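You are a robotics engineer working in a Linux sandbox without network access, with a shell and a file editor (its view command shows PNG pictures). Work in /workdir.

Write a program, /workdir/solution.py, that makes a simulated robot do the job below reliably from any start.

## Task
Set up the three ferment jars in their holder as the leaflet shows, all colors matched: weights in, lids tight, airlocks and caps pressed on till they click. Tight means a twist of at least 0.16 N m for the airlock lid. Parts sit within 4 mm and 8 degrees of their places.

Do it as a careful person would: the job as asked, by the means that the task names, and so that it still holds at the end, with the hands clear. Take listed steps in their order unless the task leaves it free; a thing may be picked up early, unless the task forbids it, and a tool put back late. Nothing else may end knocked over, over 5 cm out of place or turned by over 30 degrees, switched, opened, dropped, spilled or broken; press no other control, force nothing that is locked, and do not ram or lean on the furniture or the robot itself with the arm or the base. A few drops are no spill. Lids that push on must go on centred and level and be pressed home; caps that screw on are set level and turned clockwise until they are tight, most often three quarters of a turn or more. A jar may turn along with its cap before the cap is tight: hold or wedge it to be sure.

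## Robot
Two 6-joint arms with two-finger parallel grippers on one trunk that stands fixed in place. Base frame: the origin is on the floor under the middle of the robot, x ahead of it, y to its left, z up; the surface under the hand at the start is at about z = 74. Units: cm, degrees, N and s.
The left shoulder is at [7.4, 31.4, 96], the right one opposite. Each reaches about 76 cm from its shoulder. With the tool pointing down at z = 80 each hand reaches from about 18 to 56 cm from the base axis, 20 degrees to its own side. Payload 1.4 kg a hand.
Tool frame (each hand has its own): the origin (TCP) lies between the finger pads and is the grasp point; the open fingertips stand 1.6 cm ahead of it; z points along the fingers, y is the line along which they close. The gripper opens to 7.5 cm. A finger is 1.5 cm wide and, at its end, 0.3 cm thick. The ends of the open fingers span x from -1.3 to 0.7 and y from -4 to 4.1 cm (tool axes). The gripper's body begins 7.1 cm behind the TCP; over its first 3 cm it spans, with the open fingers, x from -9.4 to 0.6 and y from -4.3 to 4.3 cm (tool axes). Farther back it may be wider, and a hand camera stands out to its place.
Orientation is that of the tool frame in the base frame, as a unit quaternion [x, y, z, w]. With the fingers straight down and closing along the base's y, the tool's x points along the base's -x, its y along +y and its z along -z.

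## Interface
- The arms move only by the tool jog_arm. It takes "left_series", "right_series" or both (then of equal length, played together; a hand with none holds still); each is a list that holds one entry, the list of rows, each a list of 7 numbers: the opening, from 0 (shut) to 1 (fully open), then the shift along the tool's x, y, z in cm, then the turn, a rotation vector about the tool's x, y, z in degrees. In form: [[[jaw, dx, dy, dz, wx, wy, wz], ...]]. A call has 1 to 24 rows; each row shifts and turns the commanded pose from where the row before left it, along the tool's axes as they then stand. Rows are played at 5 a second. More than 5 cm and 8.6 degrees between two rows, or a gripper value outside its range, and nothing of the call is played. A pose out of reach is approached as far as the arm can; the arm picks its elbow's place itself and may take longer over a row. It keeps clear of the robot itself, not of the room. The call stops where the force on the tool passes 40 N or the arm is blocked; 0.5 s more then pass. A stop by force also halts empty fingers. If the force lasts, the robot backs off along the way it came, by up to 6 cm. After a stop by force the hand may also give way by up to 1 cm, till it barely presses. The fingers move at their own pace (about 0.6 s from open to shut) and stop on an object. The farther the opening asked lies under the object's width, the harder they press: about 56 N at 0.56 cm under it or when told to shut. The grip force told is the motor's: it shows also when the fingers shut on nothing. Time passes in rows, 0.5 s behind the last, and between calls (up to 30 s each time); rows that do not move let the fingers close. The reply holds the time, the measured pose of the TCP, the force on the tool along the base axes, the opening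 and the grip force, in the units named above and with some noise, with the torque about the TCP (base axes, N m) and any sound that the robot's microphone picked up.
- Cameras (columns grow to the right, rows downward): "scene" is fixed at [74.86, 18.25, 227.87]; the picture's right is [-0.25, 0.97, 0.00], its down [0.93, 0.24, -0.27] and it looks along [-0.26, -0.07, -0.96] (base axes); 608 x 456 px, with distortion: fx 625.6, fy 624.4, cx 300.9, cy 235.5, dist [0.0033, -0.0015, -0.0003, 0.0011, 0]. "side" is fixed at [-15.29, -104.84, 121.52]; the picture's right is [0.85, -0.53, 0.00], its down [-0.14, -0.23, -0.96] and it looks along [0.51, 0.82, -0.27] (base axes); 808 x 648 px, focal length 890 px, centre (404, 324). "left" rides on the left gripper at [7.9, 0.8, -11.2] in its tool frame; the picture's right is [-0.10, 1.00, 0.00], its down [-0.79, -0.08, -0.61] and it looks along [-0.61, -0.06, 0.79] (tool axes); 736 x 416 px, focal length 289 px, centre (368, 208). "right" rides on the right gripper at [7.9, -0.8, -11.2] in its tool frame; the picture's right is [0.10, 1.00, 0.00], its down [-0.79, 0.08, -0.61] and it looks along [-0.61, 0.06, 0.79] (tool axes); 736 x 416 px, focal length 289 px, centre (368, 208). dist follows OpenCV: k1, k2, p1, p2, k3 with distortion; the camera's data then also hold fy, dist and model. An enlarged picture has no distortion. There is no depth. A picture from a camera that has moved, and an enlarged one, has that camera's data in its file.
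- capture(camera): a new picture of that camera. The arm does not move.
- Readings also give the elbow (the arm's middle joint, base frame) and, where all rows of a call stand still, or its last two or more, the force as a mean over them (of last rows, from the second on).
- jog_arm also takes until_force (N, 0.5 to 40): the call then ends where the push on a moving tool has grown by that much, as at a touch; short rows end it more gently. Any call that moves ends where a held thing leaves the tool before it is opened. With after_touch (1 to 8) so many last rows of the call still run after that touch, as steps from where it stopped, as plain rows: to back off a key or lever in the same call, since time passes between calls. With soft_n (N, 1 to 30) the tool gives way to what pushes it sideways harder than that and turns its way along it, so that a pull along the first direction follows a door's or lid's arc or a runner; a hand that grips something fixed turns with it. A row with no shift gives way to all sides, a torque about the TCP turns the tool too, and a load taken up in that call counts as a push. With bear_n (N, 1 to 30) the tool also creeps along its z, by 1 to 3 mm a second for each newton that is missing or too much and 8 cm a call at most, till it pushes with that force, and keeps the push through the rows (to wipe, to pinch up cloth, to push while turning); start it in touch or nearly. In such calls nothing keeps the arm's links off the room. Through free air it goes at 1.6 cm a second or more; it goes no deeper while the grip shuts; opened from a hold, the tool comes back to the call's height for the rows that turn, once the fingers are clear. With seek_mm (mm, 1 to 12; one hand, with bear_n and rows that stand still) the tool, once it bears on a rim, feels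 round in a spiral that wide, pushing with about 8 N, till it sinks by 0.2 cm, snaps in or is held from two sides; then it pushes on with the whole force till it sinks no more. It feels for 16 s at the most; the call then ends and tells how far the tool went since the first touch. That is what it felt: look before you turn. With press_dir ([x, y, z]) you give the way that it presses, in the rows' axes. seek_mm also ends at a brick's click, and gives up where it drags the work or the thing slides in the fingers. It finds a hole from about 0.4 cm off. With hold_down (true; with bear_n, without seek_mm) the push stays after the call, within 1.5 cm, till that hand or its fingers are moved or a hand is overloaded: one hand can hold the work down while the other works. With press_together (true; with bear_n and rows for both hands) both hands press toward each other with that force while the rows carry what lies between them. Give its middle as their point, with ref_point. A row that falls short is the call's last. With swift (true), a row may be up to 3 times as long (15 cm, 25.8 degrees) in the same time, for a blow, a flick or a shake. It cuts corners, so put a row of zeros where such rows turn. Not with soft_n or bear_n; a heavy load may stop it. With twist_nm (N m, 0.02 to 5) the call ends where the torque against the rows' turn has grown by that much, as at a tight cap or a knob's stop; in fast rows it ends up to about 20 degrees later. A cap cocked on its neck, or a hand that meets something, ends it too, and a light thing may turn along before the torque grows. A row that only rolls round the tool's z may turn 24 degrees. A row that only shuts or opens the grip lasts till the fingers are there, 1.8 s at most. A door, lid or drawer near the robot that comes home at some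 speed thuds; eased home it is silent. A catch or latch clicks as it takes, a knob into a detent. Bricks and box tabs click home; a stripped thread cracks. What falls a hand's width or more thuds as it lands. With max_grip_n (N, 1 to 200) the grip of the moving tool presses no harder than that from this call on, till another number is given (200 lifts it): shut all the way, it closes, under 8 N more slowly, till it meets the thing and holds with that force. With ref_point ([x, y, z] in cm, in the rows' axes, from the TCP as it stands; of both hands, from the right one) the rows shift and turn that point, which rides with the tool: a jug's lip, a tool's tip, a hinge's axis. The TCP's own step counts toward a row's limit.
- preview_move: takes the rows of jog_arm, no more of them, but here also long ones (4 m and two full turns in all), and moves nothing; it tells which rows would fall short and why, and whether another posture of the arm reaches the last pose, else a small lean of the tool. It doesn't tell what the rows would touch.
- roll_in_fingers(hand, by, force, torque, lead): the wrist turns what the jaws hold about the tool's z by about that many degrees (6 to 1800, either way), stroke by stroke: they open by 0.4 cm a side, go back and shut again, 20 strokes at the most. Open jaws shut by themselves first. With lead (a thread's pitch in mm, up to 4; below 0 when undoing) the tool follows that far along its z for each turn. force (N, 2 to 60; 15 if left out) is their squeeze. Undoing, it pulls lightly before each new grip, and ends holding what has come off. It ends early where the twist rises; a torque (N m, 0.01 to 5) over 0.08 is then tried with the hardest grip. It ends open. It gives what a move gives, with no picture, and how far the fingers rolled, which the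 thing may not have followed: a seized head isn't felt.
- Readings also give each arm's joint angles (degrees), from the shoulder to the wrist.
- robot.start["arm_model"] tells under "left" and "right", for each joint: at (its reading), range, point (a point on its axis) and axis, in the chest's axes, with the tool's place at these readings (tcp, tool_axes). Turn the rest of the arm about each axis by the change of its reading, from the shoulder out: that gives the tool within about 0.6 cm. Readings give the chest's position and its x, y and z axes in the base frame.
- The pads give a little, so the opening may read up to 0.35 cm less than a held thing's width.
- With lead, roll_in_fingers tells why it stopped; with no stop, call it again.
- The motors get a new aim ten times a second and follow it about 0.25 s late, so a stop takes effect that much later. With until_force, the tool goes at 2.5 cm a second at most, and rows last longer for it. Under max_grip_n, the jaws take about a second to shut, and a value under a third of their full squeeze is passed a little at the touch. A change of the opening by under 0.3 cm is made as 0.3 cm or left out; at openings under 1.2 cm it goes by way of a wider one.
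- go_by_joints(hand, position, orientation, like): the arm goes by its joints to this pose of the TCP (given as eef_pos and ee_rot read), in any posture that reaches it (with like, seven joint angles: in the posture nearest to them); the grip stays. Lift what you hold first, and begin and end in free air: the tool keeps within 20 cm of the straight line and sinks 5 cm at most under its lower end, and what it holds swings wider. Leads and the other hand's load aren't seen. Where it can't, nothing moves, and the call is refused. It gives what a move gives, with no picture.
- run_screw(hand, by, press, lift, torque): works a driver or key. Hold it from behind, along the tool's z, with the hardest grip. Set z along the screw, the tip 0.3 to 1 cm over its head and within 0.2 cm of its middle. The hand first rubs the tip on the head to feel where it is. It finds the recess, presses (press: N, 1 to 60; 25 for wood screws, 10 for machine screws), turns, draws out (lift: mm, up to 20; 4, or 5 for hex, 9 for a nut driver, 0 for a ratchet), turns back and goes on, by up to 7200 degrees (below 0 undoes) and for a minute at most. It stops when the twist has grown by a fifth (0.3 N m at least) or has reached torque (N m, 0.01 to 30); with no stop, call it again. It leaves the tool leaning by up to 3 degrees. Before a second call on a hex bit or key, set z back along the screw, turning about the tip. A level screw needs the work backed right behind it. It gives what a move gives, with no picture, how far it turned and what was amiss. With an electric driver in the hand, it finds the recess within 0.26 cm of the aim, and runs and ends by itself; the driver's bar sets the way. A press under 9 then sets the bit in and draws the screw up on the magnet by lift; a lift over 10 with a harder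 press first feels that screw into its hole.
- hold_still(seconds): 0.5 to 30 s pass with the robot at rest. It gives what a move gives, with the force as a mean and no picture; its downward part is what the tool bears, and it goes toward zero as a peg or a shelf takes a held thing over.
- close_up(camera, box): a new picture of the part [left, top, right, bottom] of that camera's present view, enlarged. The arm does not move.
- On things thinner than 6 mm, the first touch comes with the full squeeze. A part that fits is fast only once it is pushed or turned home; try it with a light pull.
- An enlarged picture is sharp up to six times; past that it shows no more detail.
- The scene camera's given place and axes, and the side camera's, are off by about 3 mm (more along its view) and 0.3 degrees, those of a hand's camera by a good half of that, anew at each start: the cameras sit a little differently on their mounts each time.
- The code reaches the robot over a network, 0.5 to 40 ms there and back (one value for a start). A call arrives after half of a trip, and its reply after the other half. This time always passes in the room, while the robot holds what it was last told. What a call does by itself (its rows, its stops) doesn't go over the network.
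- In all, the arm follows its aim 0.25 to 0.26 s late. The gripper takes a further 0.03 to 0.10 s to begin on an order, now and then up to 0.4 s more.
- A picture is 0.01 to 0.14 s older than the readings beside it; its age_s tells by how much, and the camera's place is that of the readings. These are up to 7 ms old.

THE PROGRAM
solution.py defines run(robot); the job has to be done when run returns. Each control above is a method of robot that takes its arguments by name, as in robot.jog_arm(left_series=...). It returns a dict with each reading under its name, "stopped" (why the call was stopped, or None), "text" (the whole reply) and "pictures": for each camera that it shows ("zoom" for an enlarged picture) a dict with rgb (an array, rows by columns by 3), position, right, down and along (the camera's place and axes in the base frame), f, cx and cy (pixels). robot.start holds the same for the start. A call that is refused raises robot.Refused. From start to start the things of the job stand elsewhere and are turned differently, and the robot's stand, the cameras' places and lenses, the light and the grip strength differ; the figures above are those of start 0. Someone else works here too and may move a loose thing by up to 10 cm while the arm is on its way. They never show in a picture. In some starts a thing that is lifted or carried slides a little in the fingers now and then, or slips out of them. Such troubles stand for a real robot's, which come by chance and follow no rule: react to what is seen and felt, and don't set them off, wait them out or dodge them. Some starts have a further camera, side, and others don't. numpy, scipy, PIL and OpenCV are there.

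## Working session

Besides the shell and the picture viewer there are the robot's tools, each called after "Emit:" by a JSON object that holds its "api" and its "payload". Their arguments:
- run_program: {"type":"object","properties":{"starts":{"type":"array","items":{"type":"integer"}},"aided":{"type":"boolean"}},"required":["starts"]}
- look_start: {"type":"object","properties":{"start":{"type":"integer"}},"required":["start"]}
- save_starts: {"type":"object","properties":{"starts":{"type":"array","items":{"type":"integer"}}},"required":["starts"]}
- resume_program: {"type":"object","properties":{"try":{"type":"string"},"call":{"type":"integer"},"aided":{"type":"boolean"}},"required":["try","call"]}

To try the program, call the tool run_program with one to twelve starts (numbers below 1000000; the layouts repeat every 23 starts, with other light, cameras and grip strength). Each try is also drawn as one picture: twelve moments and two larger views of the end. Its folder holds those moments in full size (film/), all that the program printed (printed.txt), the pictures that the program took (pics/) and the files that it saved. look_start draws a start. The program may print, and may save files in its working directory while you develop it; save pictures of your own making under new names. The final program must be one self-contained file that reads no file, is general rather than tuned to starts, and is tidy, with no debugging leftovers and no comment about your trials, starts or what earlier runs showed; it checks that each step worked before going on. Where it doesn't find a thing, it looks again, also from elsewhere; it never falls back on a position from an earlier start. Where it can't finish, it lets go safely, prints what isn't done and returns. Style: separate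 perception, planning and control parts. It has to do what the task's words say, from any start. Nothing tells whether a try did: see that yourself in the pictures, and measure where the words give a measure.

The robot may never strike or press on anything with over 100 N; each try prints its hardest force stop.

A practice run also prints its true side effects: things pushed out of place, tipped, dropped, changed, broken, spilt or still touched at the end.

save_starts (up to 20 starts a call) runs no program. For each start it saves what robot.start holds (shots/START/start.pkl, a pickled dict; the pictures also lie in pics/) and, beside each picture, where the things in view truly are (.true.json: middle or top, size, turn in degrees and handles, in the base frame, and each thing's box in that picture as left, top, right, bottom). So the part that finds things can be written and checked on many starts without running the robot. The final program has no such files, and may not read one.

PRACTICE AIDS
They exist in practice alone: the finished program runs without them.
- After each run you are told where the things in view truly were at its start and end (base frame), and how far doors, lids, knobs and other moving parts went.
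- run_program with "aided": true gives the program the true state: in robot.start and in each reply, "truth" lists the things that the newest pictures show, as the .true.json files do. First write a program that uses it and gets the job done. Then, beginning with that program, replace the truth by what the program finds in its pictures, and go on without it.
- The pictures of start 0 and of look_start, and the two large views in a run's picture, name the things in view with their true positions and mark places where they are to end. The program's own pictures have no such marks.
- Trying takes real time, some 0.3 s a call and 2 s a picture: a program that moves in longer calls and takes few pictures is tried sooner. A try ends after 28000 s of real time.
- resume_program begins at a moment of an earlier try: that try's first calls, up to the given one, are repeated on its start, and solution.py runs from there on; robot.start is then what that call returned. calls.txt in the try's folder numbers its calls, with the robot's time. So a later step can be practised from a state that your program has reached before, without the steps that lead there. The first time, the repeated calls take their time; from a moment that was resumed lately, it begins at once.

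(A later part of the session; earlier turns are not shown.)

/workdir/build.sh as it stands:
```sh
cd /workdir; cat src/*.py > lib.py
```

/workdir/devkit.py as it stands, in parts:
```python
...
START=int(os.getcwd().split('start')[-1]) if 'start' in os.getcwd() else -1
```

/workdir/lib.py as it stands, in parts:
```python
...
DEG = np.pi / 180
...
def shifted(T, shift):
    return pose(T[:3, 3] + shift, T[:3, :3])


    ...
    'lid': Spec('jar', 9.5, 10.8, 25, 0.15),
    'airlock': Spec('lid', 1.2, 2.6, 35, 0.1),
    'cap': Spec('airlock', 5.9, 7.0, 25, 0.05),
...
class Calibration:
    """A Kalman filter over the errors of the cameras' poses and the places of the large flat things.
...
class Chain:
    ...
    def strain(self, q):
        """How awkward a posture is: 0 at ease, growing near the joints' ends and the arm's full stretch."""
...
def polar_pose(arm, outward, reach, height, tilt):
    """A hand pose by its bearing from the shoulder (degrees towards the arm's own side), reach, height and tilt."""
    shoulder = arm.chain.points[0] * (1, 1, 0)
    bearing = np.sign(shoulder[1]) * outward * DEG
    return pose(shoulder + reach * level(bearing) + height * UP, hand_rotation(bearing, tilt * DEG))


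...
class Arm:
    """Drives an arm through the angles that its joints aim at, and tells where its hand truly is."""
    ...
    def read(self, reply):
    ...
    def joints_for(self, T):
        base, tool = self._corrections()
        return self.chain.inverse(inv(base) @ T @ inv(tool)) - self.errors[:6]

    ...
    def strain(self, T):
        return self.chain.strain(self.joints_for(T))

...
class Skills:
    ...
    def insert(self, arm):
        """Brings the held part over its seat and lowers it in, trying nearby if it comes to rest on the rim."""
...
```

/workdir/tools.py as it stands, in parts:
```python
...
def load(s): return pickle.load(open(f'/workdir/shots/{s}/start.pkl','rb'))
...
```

```bash
cd /workdir && cat src/g_control.py src/h_skills.py src/i_job.py devkit.py
```

```text
# ======================================================================================
# Control: one arm, with soft joints that stick
# ======================================================================================

class Trouble(Exception):
    """A step did not go as meant."""


class Arm:
    """Drives an arm through the angles that its joints aim at, and tells where its hand truly is."""

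    STIFFNESS = np.array([7500, 7000, 7000, 1300, 1300, 1300.0])        # N cm per radian
    FRICTION = np.radians([0.18, 0.62, 0.22, 0.38, 0.42, 0.33])         # how far a joint trails its aim
    SCATTER = np.radians([0.09, 0.12, 0.1, 0.13, 0.13, 0.13])           # how well it makes a small step
    OPEN = 7.5

    def __init__(self, robot, name, calibration):
        self.robot, self.name, self.errors = robot, name, calibration.errors[name]
        self.chain = Chain(robot.start['arm_model'][name], np.array(robot.start['chest position']))
        self.read(robot.start)
        self.aim = self.q.copy()
        self.lead = np.array([-self.FRICTION, self.FRICTION])
        self.opening = self.width
        self.load = 0.0
        self.held = None
        self.mount = inv(self.chain.forward(self.q)) @ View(robot.start['pictures'][name]).camera

    def read(self, reply):
        def get(key):
            return np.array(reply[f'{self.name}_{key}'], float)

        self.q = np.radians(get('joint angles'))[self.chain.real]
        self.locate(pose(get('eef_pos'), Rotation.from_quat(get('ee_rot')).as_matrix()))
        self.width = float(get('width'))
        self.force = get('mean force' if f'{self.name}_mean force' in reply else 'ft_force')
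        self.torque = get('ft_torque')
        self.reply = reply

    def locate(self, reading):
        """Refines the joint angles by a reading of the tool's pose."""
        weight = 1 / np.r_[[0.012] * 3, [0.05 * DEG] * 3]
        J = self.chain.jacobian(self.q) * weight[:, None]
        gap = difference(reading, self.chain.forward(self.q)) * weight
        self.q = self.q + np.linalg.solve(J.T @ J + np.eye(6) / (0.04 * DEG) ** 2, J.T @ gap)

    # ---- where the hand truly is

    def _corrections(self):
        e = self.errors
        return shifted(turned(np.eye(4), e[9:12], self.chain.points[0]), e[6:9]), pose(e[12:15], rot(e[15:]))

    def pose_at(self, q):
        base, tool = self._corrections()
        return base @ self.chain.forward(q + self.errors[:6]) @ tool

    def joints_for(self, T):
        base, tool = self._corrections()
        return self.chain.inverse(inv(base) @ T @ inv(tool)) - self.errors[:6]

    @property
    def T(self):
        return self.pose_at(self.q)

    def sensitivity(self, q):
        """How the hand's true pose changes with each of the arm's errors."""
        T = self.pose_at(q)
        return np.c_[self.chain.jacobian(q), transport(T[:3, 3] - self.chain.points[0]),
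                     np.kron(np.eye(2), T[:3, :3])]

    def strain(self, T):
        return self.chain.strain(self.joints_for(T))

    # ---- motion

    def give(self, force, point=None, torque=(0, 0, 0), q=None):
        """How far the joints must aim beyond their angles for the hand to exert this force and torque."""
        J = self.chain.jacobian(self.q if q is None else q, point)
        return J.T @ np.r_[force, np.multiply(torque, 100)] / self.STIFFNESS

    def play(self, aims, **options):
        """Sends these aims, one row each, and more where they lie far apart. Returns why it stopped, if so."""
        rows, before = [], self.chain.forward(self.aim)
        for aim in aims:
            d = difference(self.chain.forward(aim), before)
            count = int(max(np.linalg.norm(d[:3]) / 4.4, np.linalg.norm(d[3:]) / (7.8 * DEG))) + 1
            for after in self.chain.forward(np.linspace(self.aim, aim, count + 1)[1:]):
                step = inv(before) @ after
                rows.append([float(np.clip(self.opening / self.OPEN, 0, 1)), *step[:3, 3].tolist(),
                             *(rotvec(step) / DEG).tolist()])
                before = after
            self.aim = np.array(aim)
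        for first in range(0, len(rows), 24):
            self.read(self.robot.jog_arm(**{f'{self.name}_series': [rows[first:first + 24]]}, **options))
            if self.reply['stopped']:
                self.aim = self.q - self.give(self.force, torque=self.torque)
                return self.reply['stopped']
        return None

    def follow(self, path, load=None, free=True, **options):
        """Takes the joints through these angles, each led by as much as friction and load hold it back.

        load is the weight that the hand is to bear by the end; below zero, it presses down.
        """
        loads = np.linspace(self.load, self.load if load is None else load, len(path) + 1)[1:]
        aims, before, sense = [], self.q, np.zeros(6, int)
        lead = self.aim - self.q - self.give(UP * self.load)
        lead = np.clip(lead, *self.lead)
        for q, self.load in zip(path, loads):
            moves = np.abs(q - before) > 0.04 * DEG
            sense = np.where(moves, np.sign(q - before), sense).astype(int)
            lead = np.where(moves, self.lead[(sense > 0).astype(int), range(6)], lead)
            before = np.where(moves, q, before)
            aims.append(q + lead + self.give(UP * self.load, q=q))
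        stopped = self.play(aims, **options)
        if stopped:
            raise Trouble(f'the {self.name} arm was stopped ({stopped})')
        if free:
            miss = np.clip(path[-1] - self.q, -self.FRICTION, self.FRICTION) * (sense != 0)
            self.lead += np.where([sense < 0, sense > 0], 0.6, 0.15) * miss
            middle = self.lead.mean(0)
            half = np.clip(self.lead[1] - middle, 0.6 * self.FRICTION, 1.7 * self.FRICTION)
            self.lead = np.array([middle - half, middle + half])

    def travel(self, path, step=3.5):
        """Follows a long path of joint angles at an even pace, with a gentle start and end."""
        path = np.vstack([self.q, path])
        poses = self.chain.forward(path)
        steps = np.array([difference(b, a) for a, b in zip(poses, poses[1:])])
        length = np.maximum(np.linalg.norm(steps[:, :3], axis=1) / step, np.linalg.norm(steps[:, 3:], axis=1) / (7 * DEG))
        along = np.r_[0, np.cumsum(length + 1e-6)]
        pace = np.r_[0.4, 0.8, np.ones(max(0, int(along[-1] - 1.3))), 0.7, 0.3]
        at = np.cumsum(pace) / pace.sum() * along[-1]
        self.follow(np.array([np.interp(at, along, joint) for joint in path.T]).T)

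    def line(self, goal, step=1.2, **options):
        """Moves the hand straight to a pose."""
        path = self.joints_for(straight(self.T, goal, step, 6 * DEG))
        if not np.isfinite(path).all():
            raise Trouble(f'the {self.name} arm cannot reach there')
        self.follow(path, **options)

    def settle(self, goal, point=None, across=0.05, height=0.2, turn=0.7, tries=6):
        """Nudges the fewest joints till a point that rides with the hand is within these bounds of its goal."""
        local = np.zeros(3) if point is None else apply(inv(self.T), point)
        weight = 1 / np.r_[across, across, height, [turn * DEG] * 3]
        for _ in range(tries):
            T = self.T
            gap = np.r_[apply(goal, local) - apply(T, local), difference(goal, T)[3:]] * weight
            if np.abs(gap).max() < 1:
                return True
            J = self.chain.jacobian(self.q, apply(T, local)) * weight[:, None]
            options = []
            for used in map(np.array, itertools.product((0, 1), repeat=6)):
                A = J * used
                step = np.linalg.solve(A.T @ A + np.eye(6) / (3 * DEG) ** 2, A.T @ gap)
                cost = ((gap - A @ step) ** 2).sum() + 0.5 * ((A * self.SCATTER) ** 2).sum()
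                options.append((cost if used.any() else np.inf, step))
            self.follow([self.q + min(options, key=lambda option: option[0])[1]])
        return False

    def set_opening(self, opening, force=None):
        """Moves the fingers while the arm stands still."""
        self.opening = opening
        self.play([self.aim] * 2, **({} if force is None else {'max_grip_n': force}))


# ======================================================================================
# Control: the skills of a hand
# ======================================================================================

SEARCH = ((0, 0), (0.17, 0), (-0.17, 0), (0, 0.17), (0, -0.17), (0.35, 0), (-0.35, 0))      # away, to the left


def hand_for(arm, seat):
    """The hand's pose that brings the held part to a seat with the least turn."""
    part = arm.held
    R = rot(turn_between(part.T[:3, 2], seat[:3, 2])) @ part.T[:3, :3]
    if part.kind == 'jar':
        R = rot(seat[:3, 2] * wrap(heading(seat[:3, 0]) - heading(R[:, 0]), np.pi / 2)) @ R
    return pose(seat[:3, 3], R) @ inv(part.local)


class Skills:
    """Takes, carries and fits parts, and raises Trouble where a step's check fails."""

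    def __init__(self, arms, world, eyes):
        self.arms, self.world, self.eyes = arms, world, eyes

    def go(self, arm, goal):
        """Takes a hand, with what it holds, to a pose by a clear route."""
        points = HAND_POINTS.at(max(arm.width, arm.opening))
        if arm.held:
            points = np.vstack([points, apply(arm.held.local, arm.held.shape.skin[::5])])
        route = plan_route(arm, goal, points, self.world.known([arm.held]))
        if route is None:
            raise Trouble(f'the {arm.name} arm has no clear route')
        arm.travel(route)

    def park(self, arm):
        goal = polar_pose(arm, 48, 27, 99, 0)
        if np.linalg.norm(goal[:3, 3] - arm.T[:3, 3]) > 4:
            self.go(arm, goal)

    def make_room_for(self, arm):
        for other in self.arms:
            if other is not arm:
                self.park(other)

    def check_hold(self, arm):
        if arm.width < arm.grip.width - 0.7:
            raise Trouble(f'the {arm.held} has left the hand')

    # ---- taking and letting go

    def pick(self, arm, part, grip):
        things = self.world.known([part])
        goal = best_grasp(arm, grip, part.T, things)[1]
        arm.opening = widest_opening(goal, grip.width, things)
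        self.go(arm, shifted(goal, LOOK_BACK * way_out(goal)))
        thought = apply(part.T, part.shape.middle)
        self.eyes.watch(arm)
        if part.local is None or np.linalg.norm(apply(part.T, part.shape.middle) - thought) > 1.5:
            raise Trouble(f'the {part} has moved')
        fit = self.eyes.inspect(arm, part)
        if fit.score < 0.2:
            part.T = None
            raise Trouble(f'the {part} is not where it was')
        part.T = fit.T
        things = self.world.known([part])
        poses = part.T @ grip.offsets
        near = [np.linalg.norm(difference(T, goal)[3:]) < 25 * DEG for T in poses]
        goal = best_pose(arm, poses[near], grip.width + 1.2, things, 2.5)[1]
        if goal is None:
            raise Trouble(f'the {part} needs another grasp')
        arm.opening = widest_opening(goal, grip.width, things)
        for back in (2.2, 0):
            stop = shifted(goal, back * way_out(goal))
            arm.line(stop, 0.9)
            arm.settle(stop, apply(stop, PINCH), 0.12, 0.15 + 0.1 * back, 1.0, 2)
        arm.set_opening(0, SPECS[part.kind].squeeze)
        if abs(arm.width - grip.width) > 0.55:
            raise Trouble(f'the fingers closed to {arm.width:.1f} cm on the {part}')
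        part.base, part.T = None, arm.T @ inv(goal) @ part.T
        part.attach(arm)
        arm.held, arm.grip = part, grip
        arm.follow([arm.q], SPECS[part.kind].weight, False)
        arm.line(shifted(arm.T, 2.3 * UP), 0.8)
        self.check_hold(arm)

    def release(self, arm):
        """Opens the fingers where they are and draws the hand back."""
        part = arm.held
        arm.follow([arm.q] * 2, 0.0, False)
        if part:
            part.attach(None)
            arm.held = None
        arm.set_opening(min(arm.width + 1.1, arm.OPEN))
        for back in (LOOK_BACK, 3.0, 1.5):
            stop = shifted(arm.T, back * way_out(arm.T))
            if np.isfinite(arm.strain(stop)):
                return arm.line(stop, 1.0)

    def lower(self, arm, goal):
        """Lowers the held part till it rests. Gives how far above the goal that is."""
        arm.line(shifted(goal, -0.5 * UP), 0.45, free=False)
        arm.follow([arm.q], -1.5, False)
        return arm.T[2, 3] - goal[2, 3]

    def remeasure(self, arm, shot, slide):
        fit = self.eyes.measure_held(shot, arm, arm.held, slide)
        if fit.score < 0.3:
            fit = max(fit, self.eyes.measure_held(shot, arm, arm.held, 0.8), key=lambda fit: fit.merit)
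        arm.held.T = fit.T

    def set_down(self, arm, spot):
        part = arm.held
        offsets = spins(part.kind) @ inv(part.local)
        goal = best_pose(arm, spot @ offsets, arm.grip.width + 1.2, self.world.known([part]), 2.5)[1]
        if goal is None:
            raise Trouble(f'the {part} cannot be set down there')
        self.go(arm, shifted(goal, 1.5 * UP))
        self.check_hold(arm)
        self.remeasure(arm, self.eyes.watch(arm), 0.3)
        self.lower(arm, hand_for(arm, spot))
        self.release(arm)

    # ---- fitting

    def line_up(self, arm, slide):
        """Measures the held part and the thing below it in one picture. Gives the part's seat."""
        part, below = arm.held, self.world.below(arm.held)
        self.check_hold(arm)
        if part.kind == 'jar':
            shot, doubt = self.eyes.watch(arm), spread(0.2, 0.4)
        else:
            mouth = outline(SPECS[part.kind].entry - 1.5, below.shape.radius + 0.4, count=8)
            shot = self.eyes.shoot(arm, np.vstack([apply(part.T, part.shape.extent), apply(below.T, mouth)]), 4)
            doubt = pose_doubt(below, below.T, 0.15, 0.12, 1.5 if part.kind == 'cap' else 0.6, 1)
        self.remeasure(arm, shot, slide)
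        return self.world.seat(part, self.eyes.measure([shot], below, doubt).T)

    def insert(self, arm):
        """Brings the held part over its seat and lowers it in, trying nearby if it comes to rest on the rim."""
        part, spec = arm.held, SPECS[arm.held.kind]
        offsets = spins(part.kind) @ inv(part.local)
        _, goal, drop = best_release(arm, part.kind, offsets, arm.grip.width, self.world.seat(part), self.world.known([part]))
        if goal is None:
            raise Trouble(f'the {part} cannot be fitted as it is held')
        self.go(arm, shifted(goal, (spec.travel + 1.5 - drop) * UP))
        if part.kind != 'jar':
            self.eyes.watch(arm)
        seat = self.line_up(arm, 0.3)
        away = unit((seat[:3, 3] - arm.T[:3, 3] + apply(arm.T, PINCH) - apply(arm.T, arm.mount[:3, 3])) * (1, 1, 0))
        for ahead, aside in SEARCH:
            arm.line(shifted(hand_for(arm, seat), (spec.travel + 0.5) * UP), 0.6, load=spec.weight)
            seat = self.line_up(arm, 0.12)
            goal = shifted(hand_for(arm, seat), ahead * away + aside * np.cross(UP, away))
            arm.settle(shifted(goal, (spec.travel + 0.45) * UP), part.T[:3, 3], 0.05, 0.22, 0.8, 5)
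            height = self.lower(arm, shifted(goal, drop * UP)) + drop
            if height < spec.travel - 0.35:
                return seat
        raise Trouble(f'the {part} does not go in')


# ======================================================================================
# The job
# ======================================================================================

SURVEY = {'left': ((18, 37, 100, 20), (-8, 32, 97, 3), (-30, 38, 100, 20)),
          'right': ((2, 37, 100, 20), (-12, 32, 97, 3), (-30, 38, 100, 20))}


class Job:
    def __init__(self, robot):
        self.world = World()
        calibration = Calibration(self.world.boards)
        self.eyes = Eyes(robot, self.world, calibration)
        self.arms = [Arm(robot, name, calibration) for name in ('left', 'right')]
        self.skills = Skills(self.arms, self.world, self.eyes)

    def survey(self):
        shots = []
        for arm in self.arms:
            arm.opening = 0.5
            arm.travel([arm.joints_for(polar_pose(arm, 48, 27, 99, 0))])
        shots += self.eyes.overview()
        for arm in self.arms:
            for place in SURVEY[arm.name]:
                arm.travel([arm.joints_for(polar_pose(arm, *place))])
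                shots.append(self.eyes.shoot(arm))
            arm.travel([arm.joints_for(polar_pose(arm, 48, 27, 99, 0))])
        self.eyes.make_out(shots)
"""Dev harness: logging of looks, checkpoints, truth."""
import sys, os, pickle, json, time, traceback
sys.path.insert(0,'/workdir')
import lib
from lib import *
np.set_printoptions(precision=2,suppress=True,linewidth=200)
G=dict(robot=None,calls=0,truth={},n=0,clock=0.0,reply=None,all=[])
LOG=open('dev.txt','a',buffering=1) if os.path.basename(os.getcwd())[0].isdigit() else sys.stdout
def log(*a): print('[%d %.0fs]'%(G['calls'],G['clock']),*a,file=LOG)
class Proxy:
    def __getattr__(self,name):
        if name.startswith('__'): raise AttributeError(name)
        f=getattr(G['robot'],name)
        if not callable(f) or isinstance(f,type): return f
        def call(**k):
            r=f(**k); G['calls']+=1; G['clock']=r.get('clock',G['clock']); G['reply']=r
            if r.get('truth'): G['last']=r['truth']
            odd={x:str(r[x])[:70] for x in ('stopped','heard') if r.get(x)}
            if odd: log('ODD',name,odd)
            return r
        return call
def sname(sh):
    for k,v in SHAPES.items():
        if v is sh: return k
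    return float(2*np.abs(sh.hulls[0].points[:,1]).min())
_search=lib.search_pose
def search(views,shape,mean,information,*a,**k):
    fit=_search(views,shape,mean,information,*a,**k)
    caller=sys._getframe(1).f_code.co_name
    if caller=='measure' or (caller=='calibrate' and G.get('on')):
        tag=sys._getframe(2).f_code.co_name; G['n']+=1
        members=[(sname(s),T) for s,T in shape.members] if isinstance(shape,Group) else [(sname(shape),np.eye(4))]
        v=views[0]
        pickle.dump(dict(n=G['n'],call=G['calls'],tag=tag,png=cv2.imencode('.png',v.rgb)[1],focal=v.focal,centre=v.centre,camera=v.camera,blockers=[(sname(s),T) for s,T in v.blockers],
            members=members,mean=mean,information=information,T=fit.T,score=fit.score,truth=G.get('last')),open('looks.pkl','ab'))
        d=difference(fit.T,mean); mid=SHAPES[members[0][0]].middle
        log('   look',G['n'],tag,members[0][0],'score %.2f len %.0f surp %.1f'%(fit.score,fit.length,fit.surprise),apply(fit.T,mid)-apply(mean,mid),np.round(d[3:]/DEG,1))
    return fit
lib.search_pose=search
def traced(cls,name,show=None):
    f=getattr(cls,name)
    def g(self,*a,**k):
        r=f(self,*a,**k)
        log('  ',name,show(self,r,*a,**k) if show else r); return r
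    setattr(cls,name,g)
def checkpoint(job,name):
    pickle.dump((job,G['calls']),open(f'ck_{G["calls"]}.pkl','wb')); log('CHECKPOINT',name)
def begin(robot):
    G['robot']=robot
    if robot.start.get('clock',1)>0:
        import glob
        cfg=json.load(open('/workdir/resume.json')); s=os.getcwd().split('start')[-1]
        job,G['calls']=pickle.load(open(cfg[s],'rb')); G['on']=True
        return job,True
    return Job(Proxy()),False

def true(name,near):
    c=[t for t in G.get('last') or [] if name==t['name'] or (name=='jar' and 'ferment jar' in t['name'])]
    if not c: return None
    t=min(c,key=lambda t:np.linalg.norm(np.array(t['centre'][:2])-near[:2]))
    return '%s yaw %s tilt %s z %s'%(t['centre'],t['yaw'],t['tilt'],t['foot_top_z'])
START=int(os.getcwd().split('start')[-1]) if 'start' in os.getcwd() else -1
```

```bash
cd /workdir && cat exp_run2.py exp_fine2.py tmp/fine3.py L
```

```text
from devkit import *
traced(Skills,'lower',lambda s,r,arm,goal:'h=%.2f lateral %s F %s'%(r,(arm.T[:2,3]-goal[:2,3]),arm.force))
traced(Arm,'set_opening',lambda s,r,o,force=None:'%.1f -> %.2f grip %s'%(o,s.width,s.reply[s.name+'_grip_force']))
traced(Arm,'settle',lambda s,r,goal,*a,**k:'%s %s %s'%(r,difference(s.T,goal)[:3],np.round(difference(s.T,goal)[3:]/DEG,1)))
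def peek(job,arm,part,name):
    job.eyes.shoot(arm,apply(part.T,part.shape.corners*1.5),2); log('TRUE',name,true(name,part.T[:3,3]),'| jar',true('jar',part.T[:3,3]),'| holder',true('jar holder',part.T[:3,3]))
def screw(job,arm,part,seat):
    sk=job.skills; things=job.world.known([part]); centre=seat[:3,3]; total=0
    peek(job,arm,part,'airlock lid')
    arm.follow([arm.q]*2,-4,False)
    for stroke in range(8):
        T=arm.T; back,on=plan_stroke(arm,T,centre,7.3,things); log('stroke',back/DEG,on/DEG)
        stiff=False
        if on>5*DEG:
            n=int(on/(6*DEG))+1
            path=arm.joints_for(np.array([turned(T,-UP*on*(k+1)/n,centre) for k in range(n)]))
            try: arm.follow(path,free=False,twist_nm=0.1)
            except Trouble as e: log('STOP',e); stiff=True
        done=-difference(arm.T,T)[5]%(2*np.pi); total+=done
        log('  turn %.0f h %.2f'%(total/DEG,part.T[2,3]-seat[2,3]),'tq',arm.torque,'F',arm.force,'w %.2f'%arm.width, 'aim',(arm.aim-arm.q)/DEG)
        peek(job,arm,part,'airlock lid')
        if stiff:
            arm.follow([arm.q]*2,-4,False); arm.set_opening(0,45); T=arm.T
            limit=1.2 if START%2 else 0.5
            for k in range(1,16):
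                goal=turned(T,-UP*k*1.5*DEG,centre)
                arm.follow([arm.joints_for(goal)],free=False)
                log('  tighten %.1f got %.1f'%(k*1.5,-difference(arm.T,T)[5]/DEG),'tq',arm.torque,'F',arm.force,'w %.2f'%arm.width)
                if k%3==0: peek(job,arm,part,'airlock lid')
                if arm.torque[2]>limit: break
            peek(job,arm,part,'airlock lid')
            if arm.torque[2]>0.3: arm.follow([arm.q],free=False); return
        arm.follow([arm.q]*2,0,False); part.attach(None); arm.set_opening(7.3)
        T=arm.T; back=plan_stroke(arm,T,centre,7.3,things)[0]; n=int(back/(7*DEG))+1
        arm.follow(arm.joints_for(np.array([turned(T,UP*back*(k+1)/n,centre) for k in range(n)])))
        arm.settle(turned(T,UP*back,centre),apply(arm.T,PINCH),0.1,0.15,1,3)
        arm.set_opening(0,15); part.attach(arm); arm.follow([arm.q]*2,-4,False)
def press(job,arm,part,seat):
    name={'airlock':'airlock','cap':'airlock cap'}[part.kind]
    peek(job,arm,part,name)
    for F in (4,7,10,13,16,20,24,28):
        arm.follow([arm.q]*3,-F,False)
        log('  press',F,'h',part.T[:3,3]-seat[:3,3],'F',arm.force,'w %.2f'%arm.width)
        text=arm.reply['text']
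        peek(job,arm,part,name)
        if 'click' in text: log(text[-400:]); break
def run(robot):
    job,resumed=begin(robot); w=job.world; sk=job.skills
    if not resumed:
        job.survey(); G['on']=True
        log('missing',[str(t) for t in w.missing()])
        costs=[]
        for i in range(3):
            c=0; saved=[]
            for kind in ('jar','lid','airlock','cap'):
                p=w.parts[kind][i]; c+=plan_move(job.arms,p,w.seat(p),w.known([p]),True).cost; saved.append((p,p.T)); p.T=w.seat(p)
            for p,T in saved: p.T=T
            costs.append(c)
        job.chain=int(np.argmin(costs)); log('costs',costs)
    for kind in ('jar','lid','airlock','cap'):
        part=w.parts[kind][job.chain]
        if part.fitted: continue
        checkpoint(job,kind)
        for attempt in range(4):
            try:
                m=plan_move(job.arms,part,w.seat(part),w.known([part])); arm=m.arm
                log('MOVE',part,arm.name,'h',m.grip.height,'tilt',m.grip.tilt,'cost %.1f'%m.cost,None if m.spot is None else m.spot[:3,3])
                sk.make_room_for(arm); sk.pick(arm,part,m.grip)
                if m.spot is not None: sk.set_down(arm,m.spot); part.T=job.eyes.inspect(arm,part).T; continue
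                seat=sk.insert(arm)
                if kind=='lid': screw(job,arm,part,seat)
                if kind in('airlock','cap'): press(job,arm,part,seat)
                sk.release(arm)
                job.eyes.watch(arm)
                part.T=seat; fit=job.eyes.inspect(arm,part); log('AFTER',difference(fit.T,seat)[:3],angle_between(fit.T[:3,2],UP)/DEG)
                part.T=w.seat(part); part.attach(w.holder); part.fitted=True
                break
            except Trouble as e:
                log('TROUBLE',e); print('trouble',e)
                if arm.held or part.local is None: return
                sk.release(arm)
        else: return
    for arm in job.arms: sk.park(arm)
from devkit import *
def run(robot):
    job,_=begin(robot); arm=job.arms[START%2]; rec=[]
    arm.opening=0; rng=np.random.default_rng(START)
    local=PINCH+np.array([0,0,1.0])
    def err(goal): return apply(goal,local)-apply(arm.T,local)
    def A(goal):
        arm.line(shifted(goal,.5*UP),.6); arm.settle(shifted(goal,.45*UP),apply(arm.T,local),.05,.22,.8,5); arm.line(shifted(goal,-.2*UP),.45,free=False)
    def D(goal):
        arm.line(shifted(goal,.6*UP),.6); arm.settle(shifted(goal,.55*UP),apply(arm.T,local),.05,.5,1.5,4)
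        arm.line(shifted(arm.T,(err(goal)[2]-.2)*UP),.45,free=False)
    def C(goal):
        for h in (.9,.6,.35,.1,-.2): arm.follow([arm.joints_for(shifted(goal,h*UP))])
    def E(goal):
        arm.line(shifted(goal,.9*UP),.6); sense=0
        for k in range(7):
            e=err(goal); J=arm.chain.jacobian(arm.q,apply(arm.T,local))
            side=unit(J[:3,0]); out=np.cross(side,UP); dz=max(-.3,e[2]-.25) if e[2]<.1 else 0
            step=np.linalg.solve(J,np.r_[.7*(e@out)*out+dz*UP,0,0,0]); step[[0,4,5]]=0
            aim=arm.aim+step
            if abs(e@side)>.04:
                d=(e@side)/np.linalg.norm(J[:3,0]); aim[0]+=.9*d+(np.sign(d)*arm.FRICTION[0]*(1.4 if sense else .7) if np.sign(d)!=sense else 0); sense=np.sign(d)
            arm.play([aim])
            if err(goal)[2]>.05: break
    def B(goal):
        q=arm.joints_for(shifted(goal,.5*UP)); J=arm.chain.jacobian(q,apply(goal,local))
        back=arm.joints_for(shifted(goal,1.6*UP))-q+np.array([.55,0,0,0,1.0,.8])*DEG
        back[1:4]+=np.sign(back[1:4])*arm.FRICTION[1:4]*1.5
        aim=q+np.where(back<0,arm.lead[1],arm.lead[0])
        for k in range(4):
            arm.play([aim+back,aim+back,aim+.4*back,aim]); e=err(shifted(goal,.5*UP))
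            aim=aim+np.linalg.solve(J,np.r_[e*(.8,.8,.5),0,0,0])
            if np.abs(e[:2]).max()<.07: break
        arm.play([arm.aim+np.linalg.solve(J,[0,0,(err(goal)[2]-.2)*f,0,0,0]) for f in(.5,1)])
    for place in ((30,46,97,25),(45,58,98,50),(35,38,96,10),(50,52,100,30))[START//2%2::2]:
        T0=polar_pose(arm,*place); arm.travel([arm.joints_for(T0)])
        for trial in range(6):
            for f in (A,B,C,D,E):
                goal=shifted(T0,np.r_[rng.normal(size=2),0])
                arm.line(shifted(goal,np.r_[rng.normal(size=2)*.2,3]),2.5); arm.line(shifted(goal,np.r_[rng.normal(size=2)*.2,1.5]),2); c=G['calls']; t=G['clock']
                f(goal); R=rot(UP*heading(goal[:3,3]-arm.chain.points[0]))
                rec.append((f.__name__,place,err(goal)@R,difference(goal,arm.T)[3:]@R/DEG,G['calls']-c,G['clock']-t))
    pickle.dump(rec,open('rec.pkl','wb'))
import pickle,glob,sys,numpy as np
np.set_printoptions(precision=3,suppress=True,linewidth=200)
rec=sum((pickle.load(open(f,'rb')) for f in glob.glob(f'/workdir/runs/{sys.argv[1]}_*/rec.pkl')),[])
for n in sorted({r[0] for r in rec}):
    R=[r for r in rec if r[0]==n]; e=np.array([r[2] for r in R]); a=np.array([r[3] for r in R]); h=np.linalg.norm(e[:,:2],axis=1)
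    print(n,len(R),'rms',np.sqrt((e**2).mean(0)),'mean',e.mean(0),'horiz med %.3f p90 %.3f'%(np.median(h),np.percentile(h,90)),'ang',np.sqrt((a**2).mean(0)),'calls %.1f t %.1f'%tuple(np.mean([r[4:] for r in R],0)))
#!/bin/sh
# L run from to [grep -v pattern]
grep -Ev "joints allow|head pan" /workdir/runs/$1/dev.txt | awk -v a=${2:-0} -v b=${3:-99999} '{n=substr($1,2)+0; if(n>=a&&n<=b)print}' | grep -Ev "${4:-XXXX}" | sed -E 's/ +/ /g; s/\[ /[/g; s/ \]/]/g' | cut -c1-190
```

```bash
cd /workdir && python3 - <<'E'
s=open('exp_fine2.py').read()
s=s.replace("for place in ((30,46,97,25),(45,58,98,50),(35,38,96,10),(50,52,100,30))[START//2%2::2]:","for place in [((30,46,97,25),(45,56,97,48),(35,38,94,10))[START//2%3]]:")
s=s.replace("for trial in range(6):","for trial in range(4):")
s=s.replace("""G['clock']-t))
    pickle.dump""","""G['clock']-t))
                pickle.dump""")
open('exp_fine2.py','w').write(s)
E
sed -i "s/'airlock': Spec('lid', 1.2,/'airlock': Spec('lid', 1.4,/" src/e_model.py; sh build.sh; cat solution.py; python3 - <<'E'
import sys; sys.path.insert(0,'/workdir')
import pickle
from lib import *
import glob
st=pickle.load(open(sorted(glob.glob('/workdir/shots/*/start.pkl'))[0],'rb'))
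class R: start=st
cal=Calibration([]); 
for n in('left','right'):
  a=Arm(R,n,cal)
  for p in ((30,46,97,25),(45,56,97,48),(35,38,94,10)):
    T=polar_pose(a,*p); print(p,a.strain(T),a.strain(shifted(T,[2,2,3])),np.round(a.joints_for(T)/DEG))
E
```

```text
import sys; sys.path.insert(0,"/workdir")
from exp_fine2 import run
(30, 46, 97, 25) 0.0 0.43637382208408126 [-30.  29.  72.  55.  90.  -0.]
(45, 56, 97, 48) 0.0 0.14358787939565165 [-45.  32.  77.  24.  90.  -0.]
(35, 38, 94, 10) 0.0 0.004968258967060202 [-35.  25.  83.  63.  90.  -0.]
(30, 46, 97, 25) 0.0 0.07747911684824071 [-30.  29.  72.  55.  90.   0.]
(45, 56, 97, 48) 0.0 0.0 [-45.  32.  77.  24.  90.   0.]
(35, 38, 94, 10) 0.0 0.0 [-35.  25.  83.  63.  90.   0.]
```

Emit:
{"api": "run_program", "payload": {"starts": [24,27,28], "aided": true}}

```text
start 24: the program ran to its end; ended at 123 s after 137 calls; force stops 0; side effects: none; picture: runs/015_start24/film.png
truly, at the start (base frame, cm): jar holder middle [46.8, 15.6, 74.9], turned -35.0 degrees; cabbage ferment jar middle [59.3, 49.0, 80.2], turned -7.0 degrees; pickling weight middle [46.1, 55.8, 76.2], turned 81.0 degrees; beet ferment jar middle [60.9, 38.4, 80.2], turned -27.0 degrees; pickling weight middle [45.2, 45.9, 76.2], turned -1.0 degrees; carrot ferment jar middle [56.7, 59.2, 80.0], turned -34.0 degrees; pickling weight middle [51.9, 38.2, 76.2], turned 91.0 degrees; airlock lid middle [53.5, -27.9, 76.1], turned 156.0 degrees; airlock middle [63.5, -3.9, 76.4], turned 97.0 degrees; airlock cap middle [46.0, -16.5, 75.5], turned 90.0 degrees; airlock lid middle [53.9, -6.2, 76.1], turned 135.0 degrees; airlock middle [62.0, -16.5, 78.7], turned 90.0 degrees; airlock cap middle [46.0, -25.5, 75.5], turned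 90.0 degrees; airlock lid middle [54.0, -16.5, 76.1], turned 90.0 degrees; airlock middle [61.2, -21.6, 76.4], turned 87.0 degrees; airlock cap middle [46.0, -7.5, 75.5], turned 90.0 degrees
truly, at the end (base frame, cm): jar holder middle [46.8, 15.6, 74.9], turned -35.0 degrees; cabbage ferment jar middle [59.3, 49.0, 80.2], turned -7.0 degrees; pickling weight middle [46.1, 55.8, 76.2], turned 81.0 degrees; beet ferment jar middle [60.9, 38.4, 80.2], turned -27.0 degrees; pickling weight middle [45.2, 45.9, 76.2], turned -1.0 degrees; carrot ferment jar middle [56.7, 59.2, 80.0], turned -34.0 degrees; pickling weight middle [51.9, 38.2, 76.2], turned 91.0 degrees; airlock lid middle [53.5, -27.9, 76.1], turned 156.0 degrees; airlock middle [63.5, -3.9, 76.4], turned 97.0 degrees; airlock cap middle [46.0, -16.5, 75.5], turned 90.0 degrees; airlock lid middle [53.9, -6.2, 76.1], turned 135.0 degrees; airlock middle [62.0, -16.5, 78.7], turned 90.0 degrees; airlock cap middle [46.0, -25.5, 75.5], turned 90.0 degrees; airlock lid middle [54.0, -16.5, 76.1], turned 90.0 degrees; airlock middle [61.2, -21.6, 76.4], turned 87.0 degrees; airlock cap middle [46.0, -7.5, 75.5], turned 90.0 degrees

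start 27: the program ran to its end; ended at 115 s after 131 calls; force stops 0; side effects: none; picture: runs/015_start27/film.png
truly, at the start (base frame, cm): jar holder middle [52.0, 12.9, 74.9], turned -4.0 degrees; cabbage ferment jar middle [56.6, 44.4, 80.2], turned -106.0 degrees; pickling weight middle [44.3, 54.0, 76.2], turned 177.0 degrees; beet ferment jar middle [59.9, 31.1, 80.2], turned 70.0 degrees; pickling weight middle [43.9, 46.1, 76.2], turned -33.0 degrees; carrot ferment jar middle [55.2, 56.4, 80.2], turned 135.0 degrees; pickling weight middle [49.4, 33.3, 76.2], turned -138.0 degrees; airlock lid middle [51.4, -26.0, 76.1], turned -11.0 degrees; airlock middle [70.9, -9.6, 75.6], turned 164.0 degrees; airlock cap middle [44.8, -15.3, 75.5], turned 4.0 degrees; airlock lid middle [54.0, -7.5, 76.1], turned 90.0 degrees; airlock middle [61.4, 4.4, 75.6], turned -58.0 degrees; airlock cap middle [43.8, -23.1, 75.5], turned 83.0 degrees; airlock lid middle [55.7, -15.9, 76.1], turned 12.0 degrees; airlock middle [57.8, -20.1, 76.4], turned 130.0 degrees; airlock cap middle [44.8, -7.6, 75.5], turned 138.0 degrees
truly, at the end (base frame, cm): jar holder middle [52.0, 12.9, 74.9], turned -4.0 degrees; cabbage ferment jar middle [56.6, 44.4, 80.2], turned -106.0 degrees; pickling weight middle [44.3, 54.0, 76.2], turned 177.0 degrees; beet ferment jar middle [59.9, 31.1, 80.2], turned 70.0 degrees; pickling weight middle [43.9, 46.1, 76.2], turned -33.0 degrees; carrot ferment jar middle [55.2, 56.4, 80.2], turned 135.0 degrees; pickling weight middle [49.4, 33.3, 76.2], turned -138.0 degrees; airlock lid middle [51.4, -26.0, 76.1], turned -11.0 degrees; airlock middle [70.9, -9.6, 75.6], turned 164.0 degrees; airlock cap middle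 [44.8, -15.3, 75.5], turned 4.0 degrees; airlock lid middle [54.0, -7.5, 76.1], turned 90.0 degrees; airlock middle [61.4, 4.4, 75.6], turned -58.0 degrees; airlock cap middle [43.8, -23.1, 75.5], turned 83.0 degrees; airlock lid middle [55.7, -15.9, 76.1], turned 12.0 degrees; airlock middle [57.8, -20.1, 76.4], turned 130.0 degrees; airlock cap middle [44.8, -7.6, 75.5], turned 138.0 degrees

start 28: the program ran to its end; ended at 114 s after 128 calls; force stops 0; side effects: none; picture: runs/015_start28/film.png
truly, at the start (base frame, cm): jar holder middle [47.0, 19.0, 74.9], turned -90.0 degrees; cabbage ferment jar middle [60.6, 51.7, 79.9], turned 176.0 degrees; pickling weight middle [45.9, 57.7, 76.2], turned -71.0 degrees; beet ferment jar middle [59.9, 38.7, 80.0], turned -123.0 degrees; pickling weight middle [46.5, 48.2, 76.2], turned -42.0 degrees; carrot ferment jar middle [56.9, 64.3, 79.9], turned 32.0 degrees; pickling weight middle [38.1, 48.7, 76.0], turned 81.0 degrees; airlock lid middle [49.0, -20.5, 76.1], turned 90.0 degrees; airlock middle [55.7, -7.2, 76.4], turned -114.0 degrees; airlock cap middle [41.0, -11.5, 75.5], turned 90.0 degrees; airlock lid middle [49.0, -2.5, 76.1], turned 90.0 degrees; airlock middle [55.2, -16.7, 76.4], turned -127.0 degrees; airlock cap middle [38.8, -18.6, 75.5], turned -56.0 degrees; airlock lid middle [49.0, -11.5, 76.1], turned 90.0 degrees; airlock middle [61.2, -32.9, 75.6], turned 92.0 degrees; airlock cap middle [39.9, 0.0, 75.5], turned 16.0 degrees
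truly, at the end (base frame, cm): jar holder middle [47.0, 19.0, 74.9], turned -90.0 degrees; cabbage ferment jar middle [60.6, 51.7, 79.9], turned 176.0 degrees; pickling weight middle [45.9, 57.7, 76.2], turned -71.0 degrees; beet ferment jar middle [59.9, 38.7, 80.0], turned -123.0 degrees; pickling weight middle [46.5, 48.2, 76.2], turned -42.0 degrees; carrot ferment jar middle [56.9, 64.3, 79.9], turned 32.0 degrees; pickling weight middle [38.1, 48.7, 76.0], turned 81.0 degrees; airlock lid middle [49.0, -20.5, 76.1], turned 90.0 degrees; airlock middle [55.7, -7.2, 76.4], turned -114.0 degrees; airlock cap middle [41.0, -11.5, 75.5], turned 90.0 degrees; airlock lid middle [49.0, -2.5, 76.1], turned 90.0 degrees; airlock middle [55.2, -16.7, 76.4], turned -127.0 degrees; airlock cap middle [38.8, -18.6, 75.5], turned -56.0 degrees; airlock lid middle [49.0, -11.5, 76.1], turned 90.0 degrees; airlock middle [61.2, -32.9, 75.6], turned 92.0 degrees; airlock cap middle [39.9, 0.0, 75.5], turned 16.0 degrees
```

```bash
cd /workdir && python3 tmp/fine3.py 015 && python3 - <<'E'
import pickle,glob,numpy as np
np.set_printoptions(precision=2,suppress=True,linewidth=200)
for f in sorted(glob.glob('/workdir/runs/015_*/rec.pkl')):
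    rec=pickle.load(open(f,'rb')); print(f)
    for n in 'ABCDE': print(n,' '.join(str(r[2]) for r in rec if r[0]==n))
E
```

```text
A 12 rms [0.13  0.104 0.27 ] mean [-0.087 -0.03   0.155] horiz med 0.118 p90 0.256 ang [0.091 0.435 0.116] calls 4.8 t 4.1
B 12 rms [0.056 0.052 0.191] mean [0.021 0.008 0.161] horiz med 0.052 p90 0.103 ang [0.135 0.234 0.237] calls 3.6 t 4.5
C 12 rms [0.073 0.07  0.293] mean [ 0.022 -0.001  0.228] horiz med 0.064 p90 0.159 ang [0.152 0.245 0.212] calls 5.0 t 3.8
D 12 rms [0.098 0.078 0.22 ] mean [-0.065  0.025  0.137] horiz med 0.111 p90 0.176 ang [0.249 0.316 0.409] calls 4.4 t 3.8
E 12 rms [0.048 0.06  0.229] mean [0.025 0.005 0.219] horiz med 0.057 p90 0.103 ang [0.164 0.357 0.189] calls 5.0 t 3.9
/workdir/runs/015_start24/rec.pkl
A [-0.2  -0.14 -0.02] [-0.16  0.2  -0.18] [-0.03 -0.13  0.35] [-0.03 -0.1   0.52]
B [-0.02  0.04  0.06] [0.06 0.   0.37] [-0.07 -0.03  0.03] [-0.02 -0.    0.06]
C [ 0.04 -0.11  0.5 ] [-0.02  0.14  0.59] [-0.05 -0.02 -0.03] [-0.05  0.03  0.16]
D [-0.09 -0.   -0.02] [0.08 0.24 0.13] [ 0.02 -0.03  0.08] [-0.09  0.07 -0.14]
E [0.08 0.13 0.21] [-0.   -0.06  0.19] [-0.03  0.04  0.21] [-0.01 -0.01  0.3 ]
/workdir/runs/015_start27/rec.pkl
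A [-0.01 -0.03  0.04] [-0.29  0.08 -0.19] [-0.08 -0.06  0.07] [-0.17 -0.05  0.03]
B [0.08 0.04 0.21] [-0.02  0.02  0.11] [-0.03  0.03  0.06] [0.05 0.05 0.15]
C [-0.02 -0.04  0.11] [ 0.19 -0.    0.48] [ 0.01 -0.05  0.17] [-0.02 -0.08  0.11]
D [-0.12  0.05  0.13] [-0.06  0.02  0.08] [-0.01 -0.03  0.05] [ 0.02 -0.03  0.62]
E [-0.02  0.03  0.12] [0.02 0.04 0.26] [0.03 0.02 0.09] [-0.02 -0.1   0.19]
/workdir/runs/015_start28/rec.pkl
A [0.05 0.05 0.24] [ 0.04 -0.16  0.36] [-0.1   0.01  0.23] [-0.06 -0.04  0.41]
B [ 0.1  -0.14  0.15] [-0.    0.01  0.3 ] [0.09 0.06 0.23] [0.05 0.01 0.21]
C [ 0.   -0.05  0.28] [0.12 0.11 0.17] [0.04 0.05 0.14] [ 0.03 -0.    0.08]
D [-0.1  -0.04  0.18] [-0.12  0.02  0.18] [-0.18  0.04  0.15] [-0.13  0.01  0.2 ]
E [ 0.06 -0.06  0.26] [0.01 0.   0.24] [ 0.08 -0.04  0.34] [0.09 0.06 0.22]
```

```bash
cd /workdir && grep -h "ODD\|STOP" runs/01[0-3]*/dev.txt | cut -c1-220 | sed -E 's/^\[[0-9]+ [0-9]+s\]//' | sort | uniq -c | sort -rn | head -20; ls runs/013*; ./L 012_start24 0 999 'look|settle|TRUE' | sed -n 1,60p | cut -c1-170
```

```text
    156  ODD jog_arm {'head pan, tilt': [3.8, 54.5]}
     45  ODD jog_arm {"left joints allow a turn about the tool's z of": [50.0, -190.0]}
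     37  ODD jog_arm {"left joints allow a turn about the tool's z of": [120.0, -120.0]}
     34  ODD jog_arm {"right joints allow a turn about the tool's z of": [120.0, -120.0]}
     32  ODD jog_arm {"left joints allow a turn about the tool's z of": [170.0, -70.0]}
     21  ODD jog_arm {"left joints allow a turn about the tool's z of": [140.0, -100.0]}
     19  ODD jog_arm {"left joints allow a turn about the tool's z of": [110.0, -130.0]}
     15  ODD jog_arm {"left joints allow a turn about the tool's z of": [190.0, -50.0]}
     14  ODD jog_arm {"left joints allow a turn about the tool's z of": [60.0, -180.0]}
     13  ODD jog_arm {"left joints allow a turn about the tool's z of": [110.0, -120.0]}
     12  ODD jog_arm {"left joints allow a turn about the tool's z of": [90.0, -150.0]}
     11  ODD jog_arm {"left joints allow a turn about the tool's z of": [70.0, -160.0]}
     10  ODD jog_arm {"right joints allow a turn about the tool's z of": [70.0, -170.0]}
     10  ODD jog_arm {"right joints allow a turn about the tool's z of": [170.0, -70.0]}
     10  ODD jog_arm {"left joints allow a turn about the tool's z of": [160.0, -80.0]}
      9  ODD jog_arm {"left joints allow a turn about the tool's z of": [80.0, -160.0]}
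      9  ODD jog_arm {"left joints allow a turn about the tool's z of": [130.0, -110.0]}
      8  ODD jog_arm {"right joints allow a turn about the tool's z of": [90.0, -150.0]}
      8  ODD jog_arm {"left joints allow a turn about the tool's z of": [140.0, -90.0]}
      7  ODD jog_arm {"left joints allow a turn about the tool's z of": [120.0, -110.0]}
runs/013_start23:
calls.txt
dev.txt
film
film.png
pics
printed.txt
rec.pkl
solution.py

runs/013_start46:
calls.txt
dev.txt
film
film.png
pics
printed.txt
rec.pkl
solution.py

runs/013_start69:
calls.txt
dev.txt
film
film.png
pics
printed.txt
rec.pkl
solution.py

runs/013_start92:
calls.txt
dev.txt
film
film.png
pics
printed.txt
rec.pkl
solution.py
[19 25s] missing []
[19 25s] costs [np.float64(2.78052880316887), np.float64(1.2321970167868217), np.float64(3.0839644328411144)]
[19 25s] CHECKPOINT jar
[19 25s] MOVE purple jar left h 9.8 tilt 35 cost 0.1 None
[27 60s] set_opening 0.0 -> 5.00 grip 32.9
[38 72s] lower h=-0.30 lateral [0.02 -0.1] F [-0.3 0. 4.5]
[40 74s] set_opening 6.1 -> 6.10 grip 0.0
[43 76s] AFTER [0.17 -0.07 -0.16] 0.2462052770430244
[43 76s] CHECKPOINT lid
[43 76s] MOVE purple lid left h 1.05 tilt 35 cost 0.2 None
[50 86s] set_opening 0.0 -> 5.71 grip 21.3
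[64 101s] lower h=0.92 lateral [0.59 -0.47] F [-0.6 1.6 3.5]
[66 102s] stroke 140.0 59.99999999999999
[67 106s] turn 59 h 1.05 tq [0.09 0.12 0.03] F [-4.7 -0.8 5.] w 5.71 aim [-0.12 1.89 0.07 -1.46 3.05 -1.07]
[70 108s] set_opening 7.3 -> 7.32 grip 0.1
[75 122s] set_opening 0.0 -> 0.00 grip 25.4
[76 123s] stroke 5.0 195.0
[78 133s] turn 255 h -1.11 tq [-0.04 -0.01 0.01] F [-3.7 0.7 -0.2] w 0.00 aim [0.14 0.49 -0.13 -0.01 0.27 0.05]
[81 140s] set_opening 7.3 -> 2.68 grip 0.0
[86 148s] set_opening 0.0 -> 0.00 grip 0.2
[87 149s] stroke 0.0 0.0
[87 149s] turn 255 h -1.09 tq [0.04 -0.03 0.01] F [-3.5 -0.4 0.] w 0.00 aim [0.23 0.41 0.29 0.15 0.18 0.04]
[90 156s] set_opening 7.3 -> 2.81 grip 0.0
[96 171s] set_opening 0.0 -> 0.00 grip 23.7
[97 172s] stroke 0.0 0.0
[97 172s] turn 255 h -1.90 tq [0.09 0.01 -0.02] F [-1.7 0.6 1.1] w 0.00 aim [0.06 0.47 0.59 -0.39 -0.55 -0.]
[100 178s] set_opening 7.3 -> 2.53 grip 0.1
[102 181s] set_opening 0.0 -> 0.00 grip 24.9
[103 182s] stroke 0.0 0.0
[103 182s] turn 255 h -2.59 tq [0. 0. 0.01] F [2.7 -1.7 0.3] w 0.00 aim [-0.08 0.86 -0.13 0.42 -0.49 0.08]
[106 189s] set_opening 7.3 -> 2.58 grip 0.0
[109 193s] set_opening 0.0 -> 0.06 grip 0.0
[110 194s] stroke 0.0 0.0
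[110 194s] turn 255 h -3.06 tq [-0.07 0.06 0.02] F [-0.2 0.7 2.4] w 0.06 aim [0.07 0.96 0.12 -0.07 -0.77 -0.08]
[113 203s] set_opening 7.3 -> 2.49 grip 0.0
[116 210s] set_opening 0.0 -> 0.00 grip 38.3
[117 211s] stroke 0.0 0.0
[117 211s] turn 255 h -3.53 tq [-0.05 0.04 -0.02] F [2.7 -0.4 2.3] w 0.00 aim [0.16 0.98 0.62 -0.46 -0.8 0.06]
[120 219s] set_opening 7.3 -> 2.45 grip 0.0
[122 224s] set_opening 0.0 -> 0.00 grip 41.6
[123 224s] stroke 0.0 0.0
[123 224s] turn 255 h -4.14 tq [0.02 0.02 -0.01] F [-0.8 -0.1 2.6] w 0.00 aim [-0.03 0.75 0.58 -0.26 -0.7 0.03]
[126 232s] set_opening 7.3 -> 2.55 grip 0.0
[128 235s] set_opening 0.0 -> 0.00 grip 20.4
[131 238s] set_opening 1.1 -> 1.10 grip 0.1
[133 238s] AFTER [-0.1 -0.29 -0.81] 4.514622101779516
[133 238s] CHECKPOINT airlock
[133 238s] MOVE purple airlock right h 5.6 tilt 52.5 cost 0.4 None
[143 254s] set_opening 0.0 -> 3.12 grip 31.8
[154 267s] lower h=-1.56 lateral [-0.17 -0.34] F [0.2 -0.1 1.]
[156 268s] press 4 h [-0.26 -0.49 -1.84] F [-0.4 -0.4 2.4] w 3.12
[158 269s] press 7 h [-0.5 -0.98 -3.21] F [1.1 1.5 5.] w 3.12
[160 270s] press 10 h [-0.4 -0.88 -3.44] F [2.1 1.6 8.9] w 3.12
[162 272s] ODD jog_arm {'stopped': 'stopped in row 3 (right hand): the arm was blocked; the commanded pose is now the measured one', 'stops so far': 1, 'stopped in row 3 
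[162 272s] TROUBLE the right arm was stopped (stopped in row 3 (right hand): the arm was blocked; the commanded pose is now the measured one)
```

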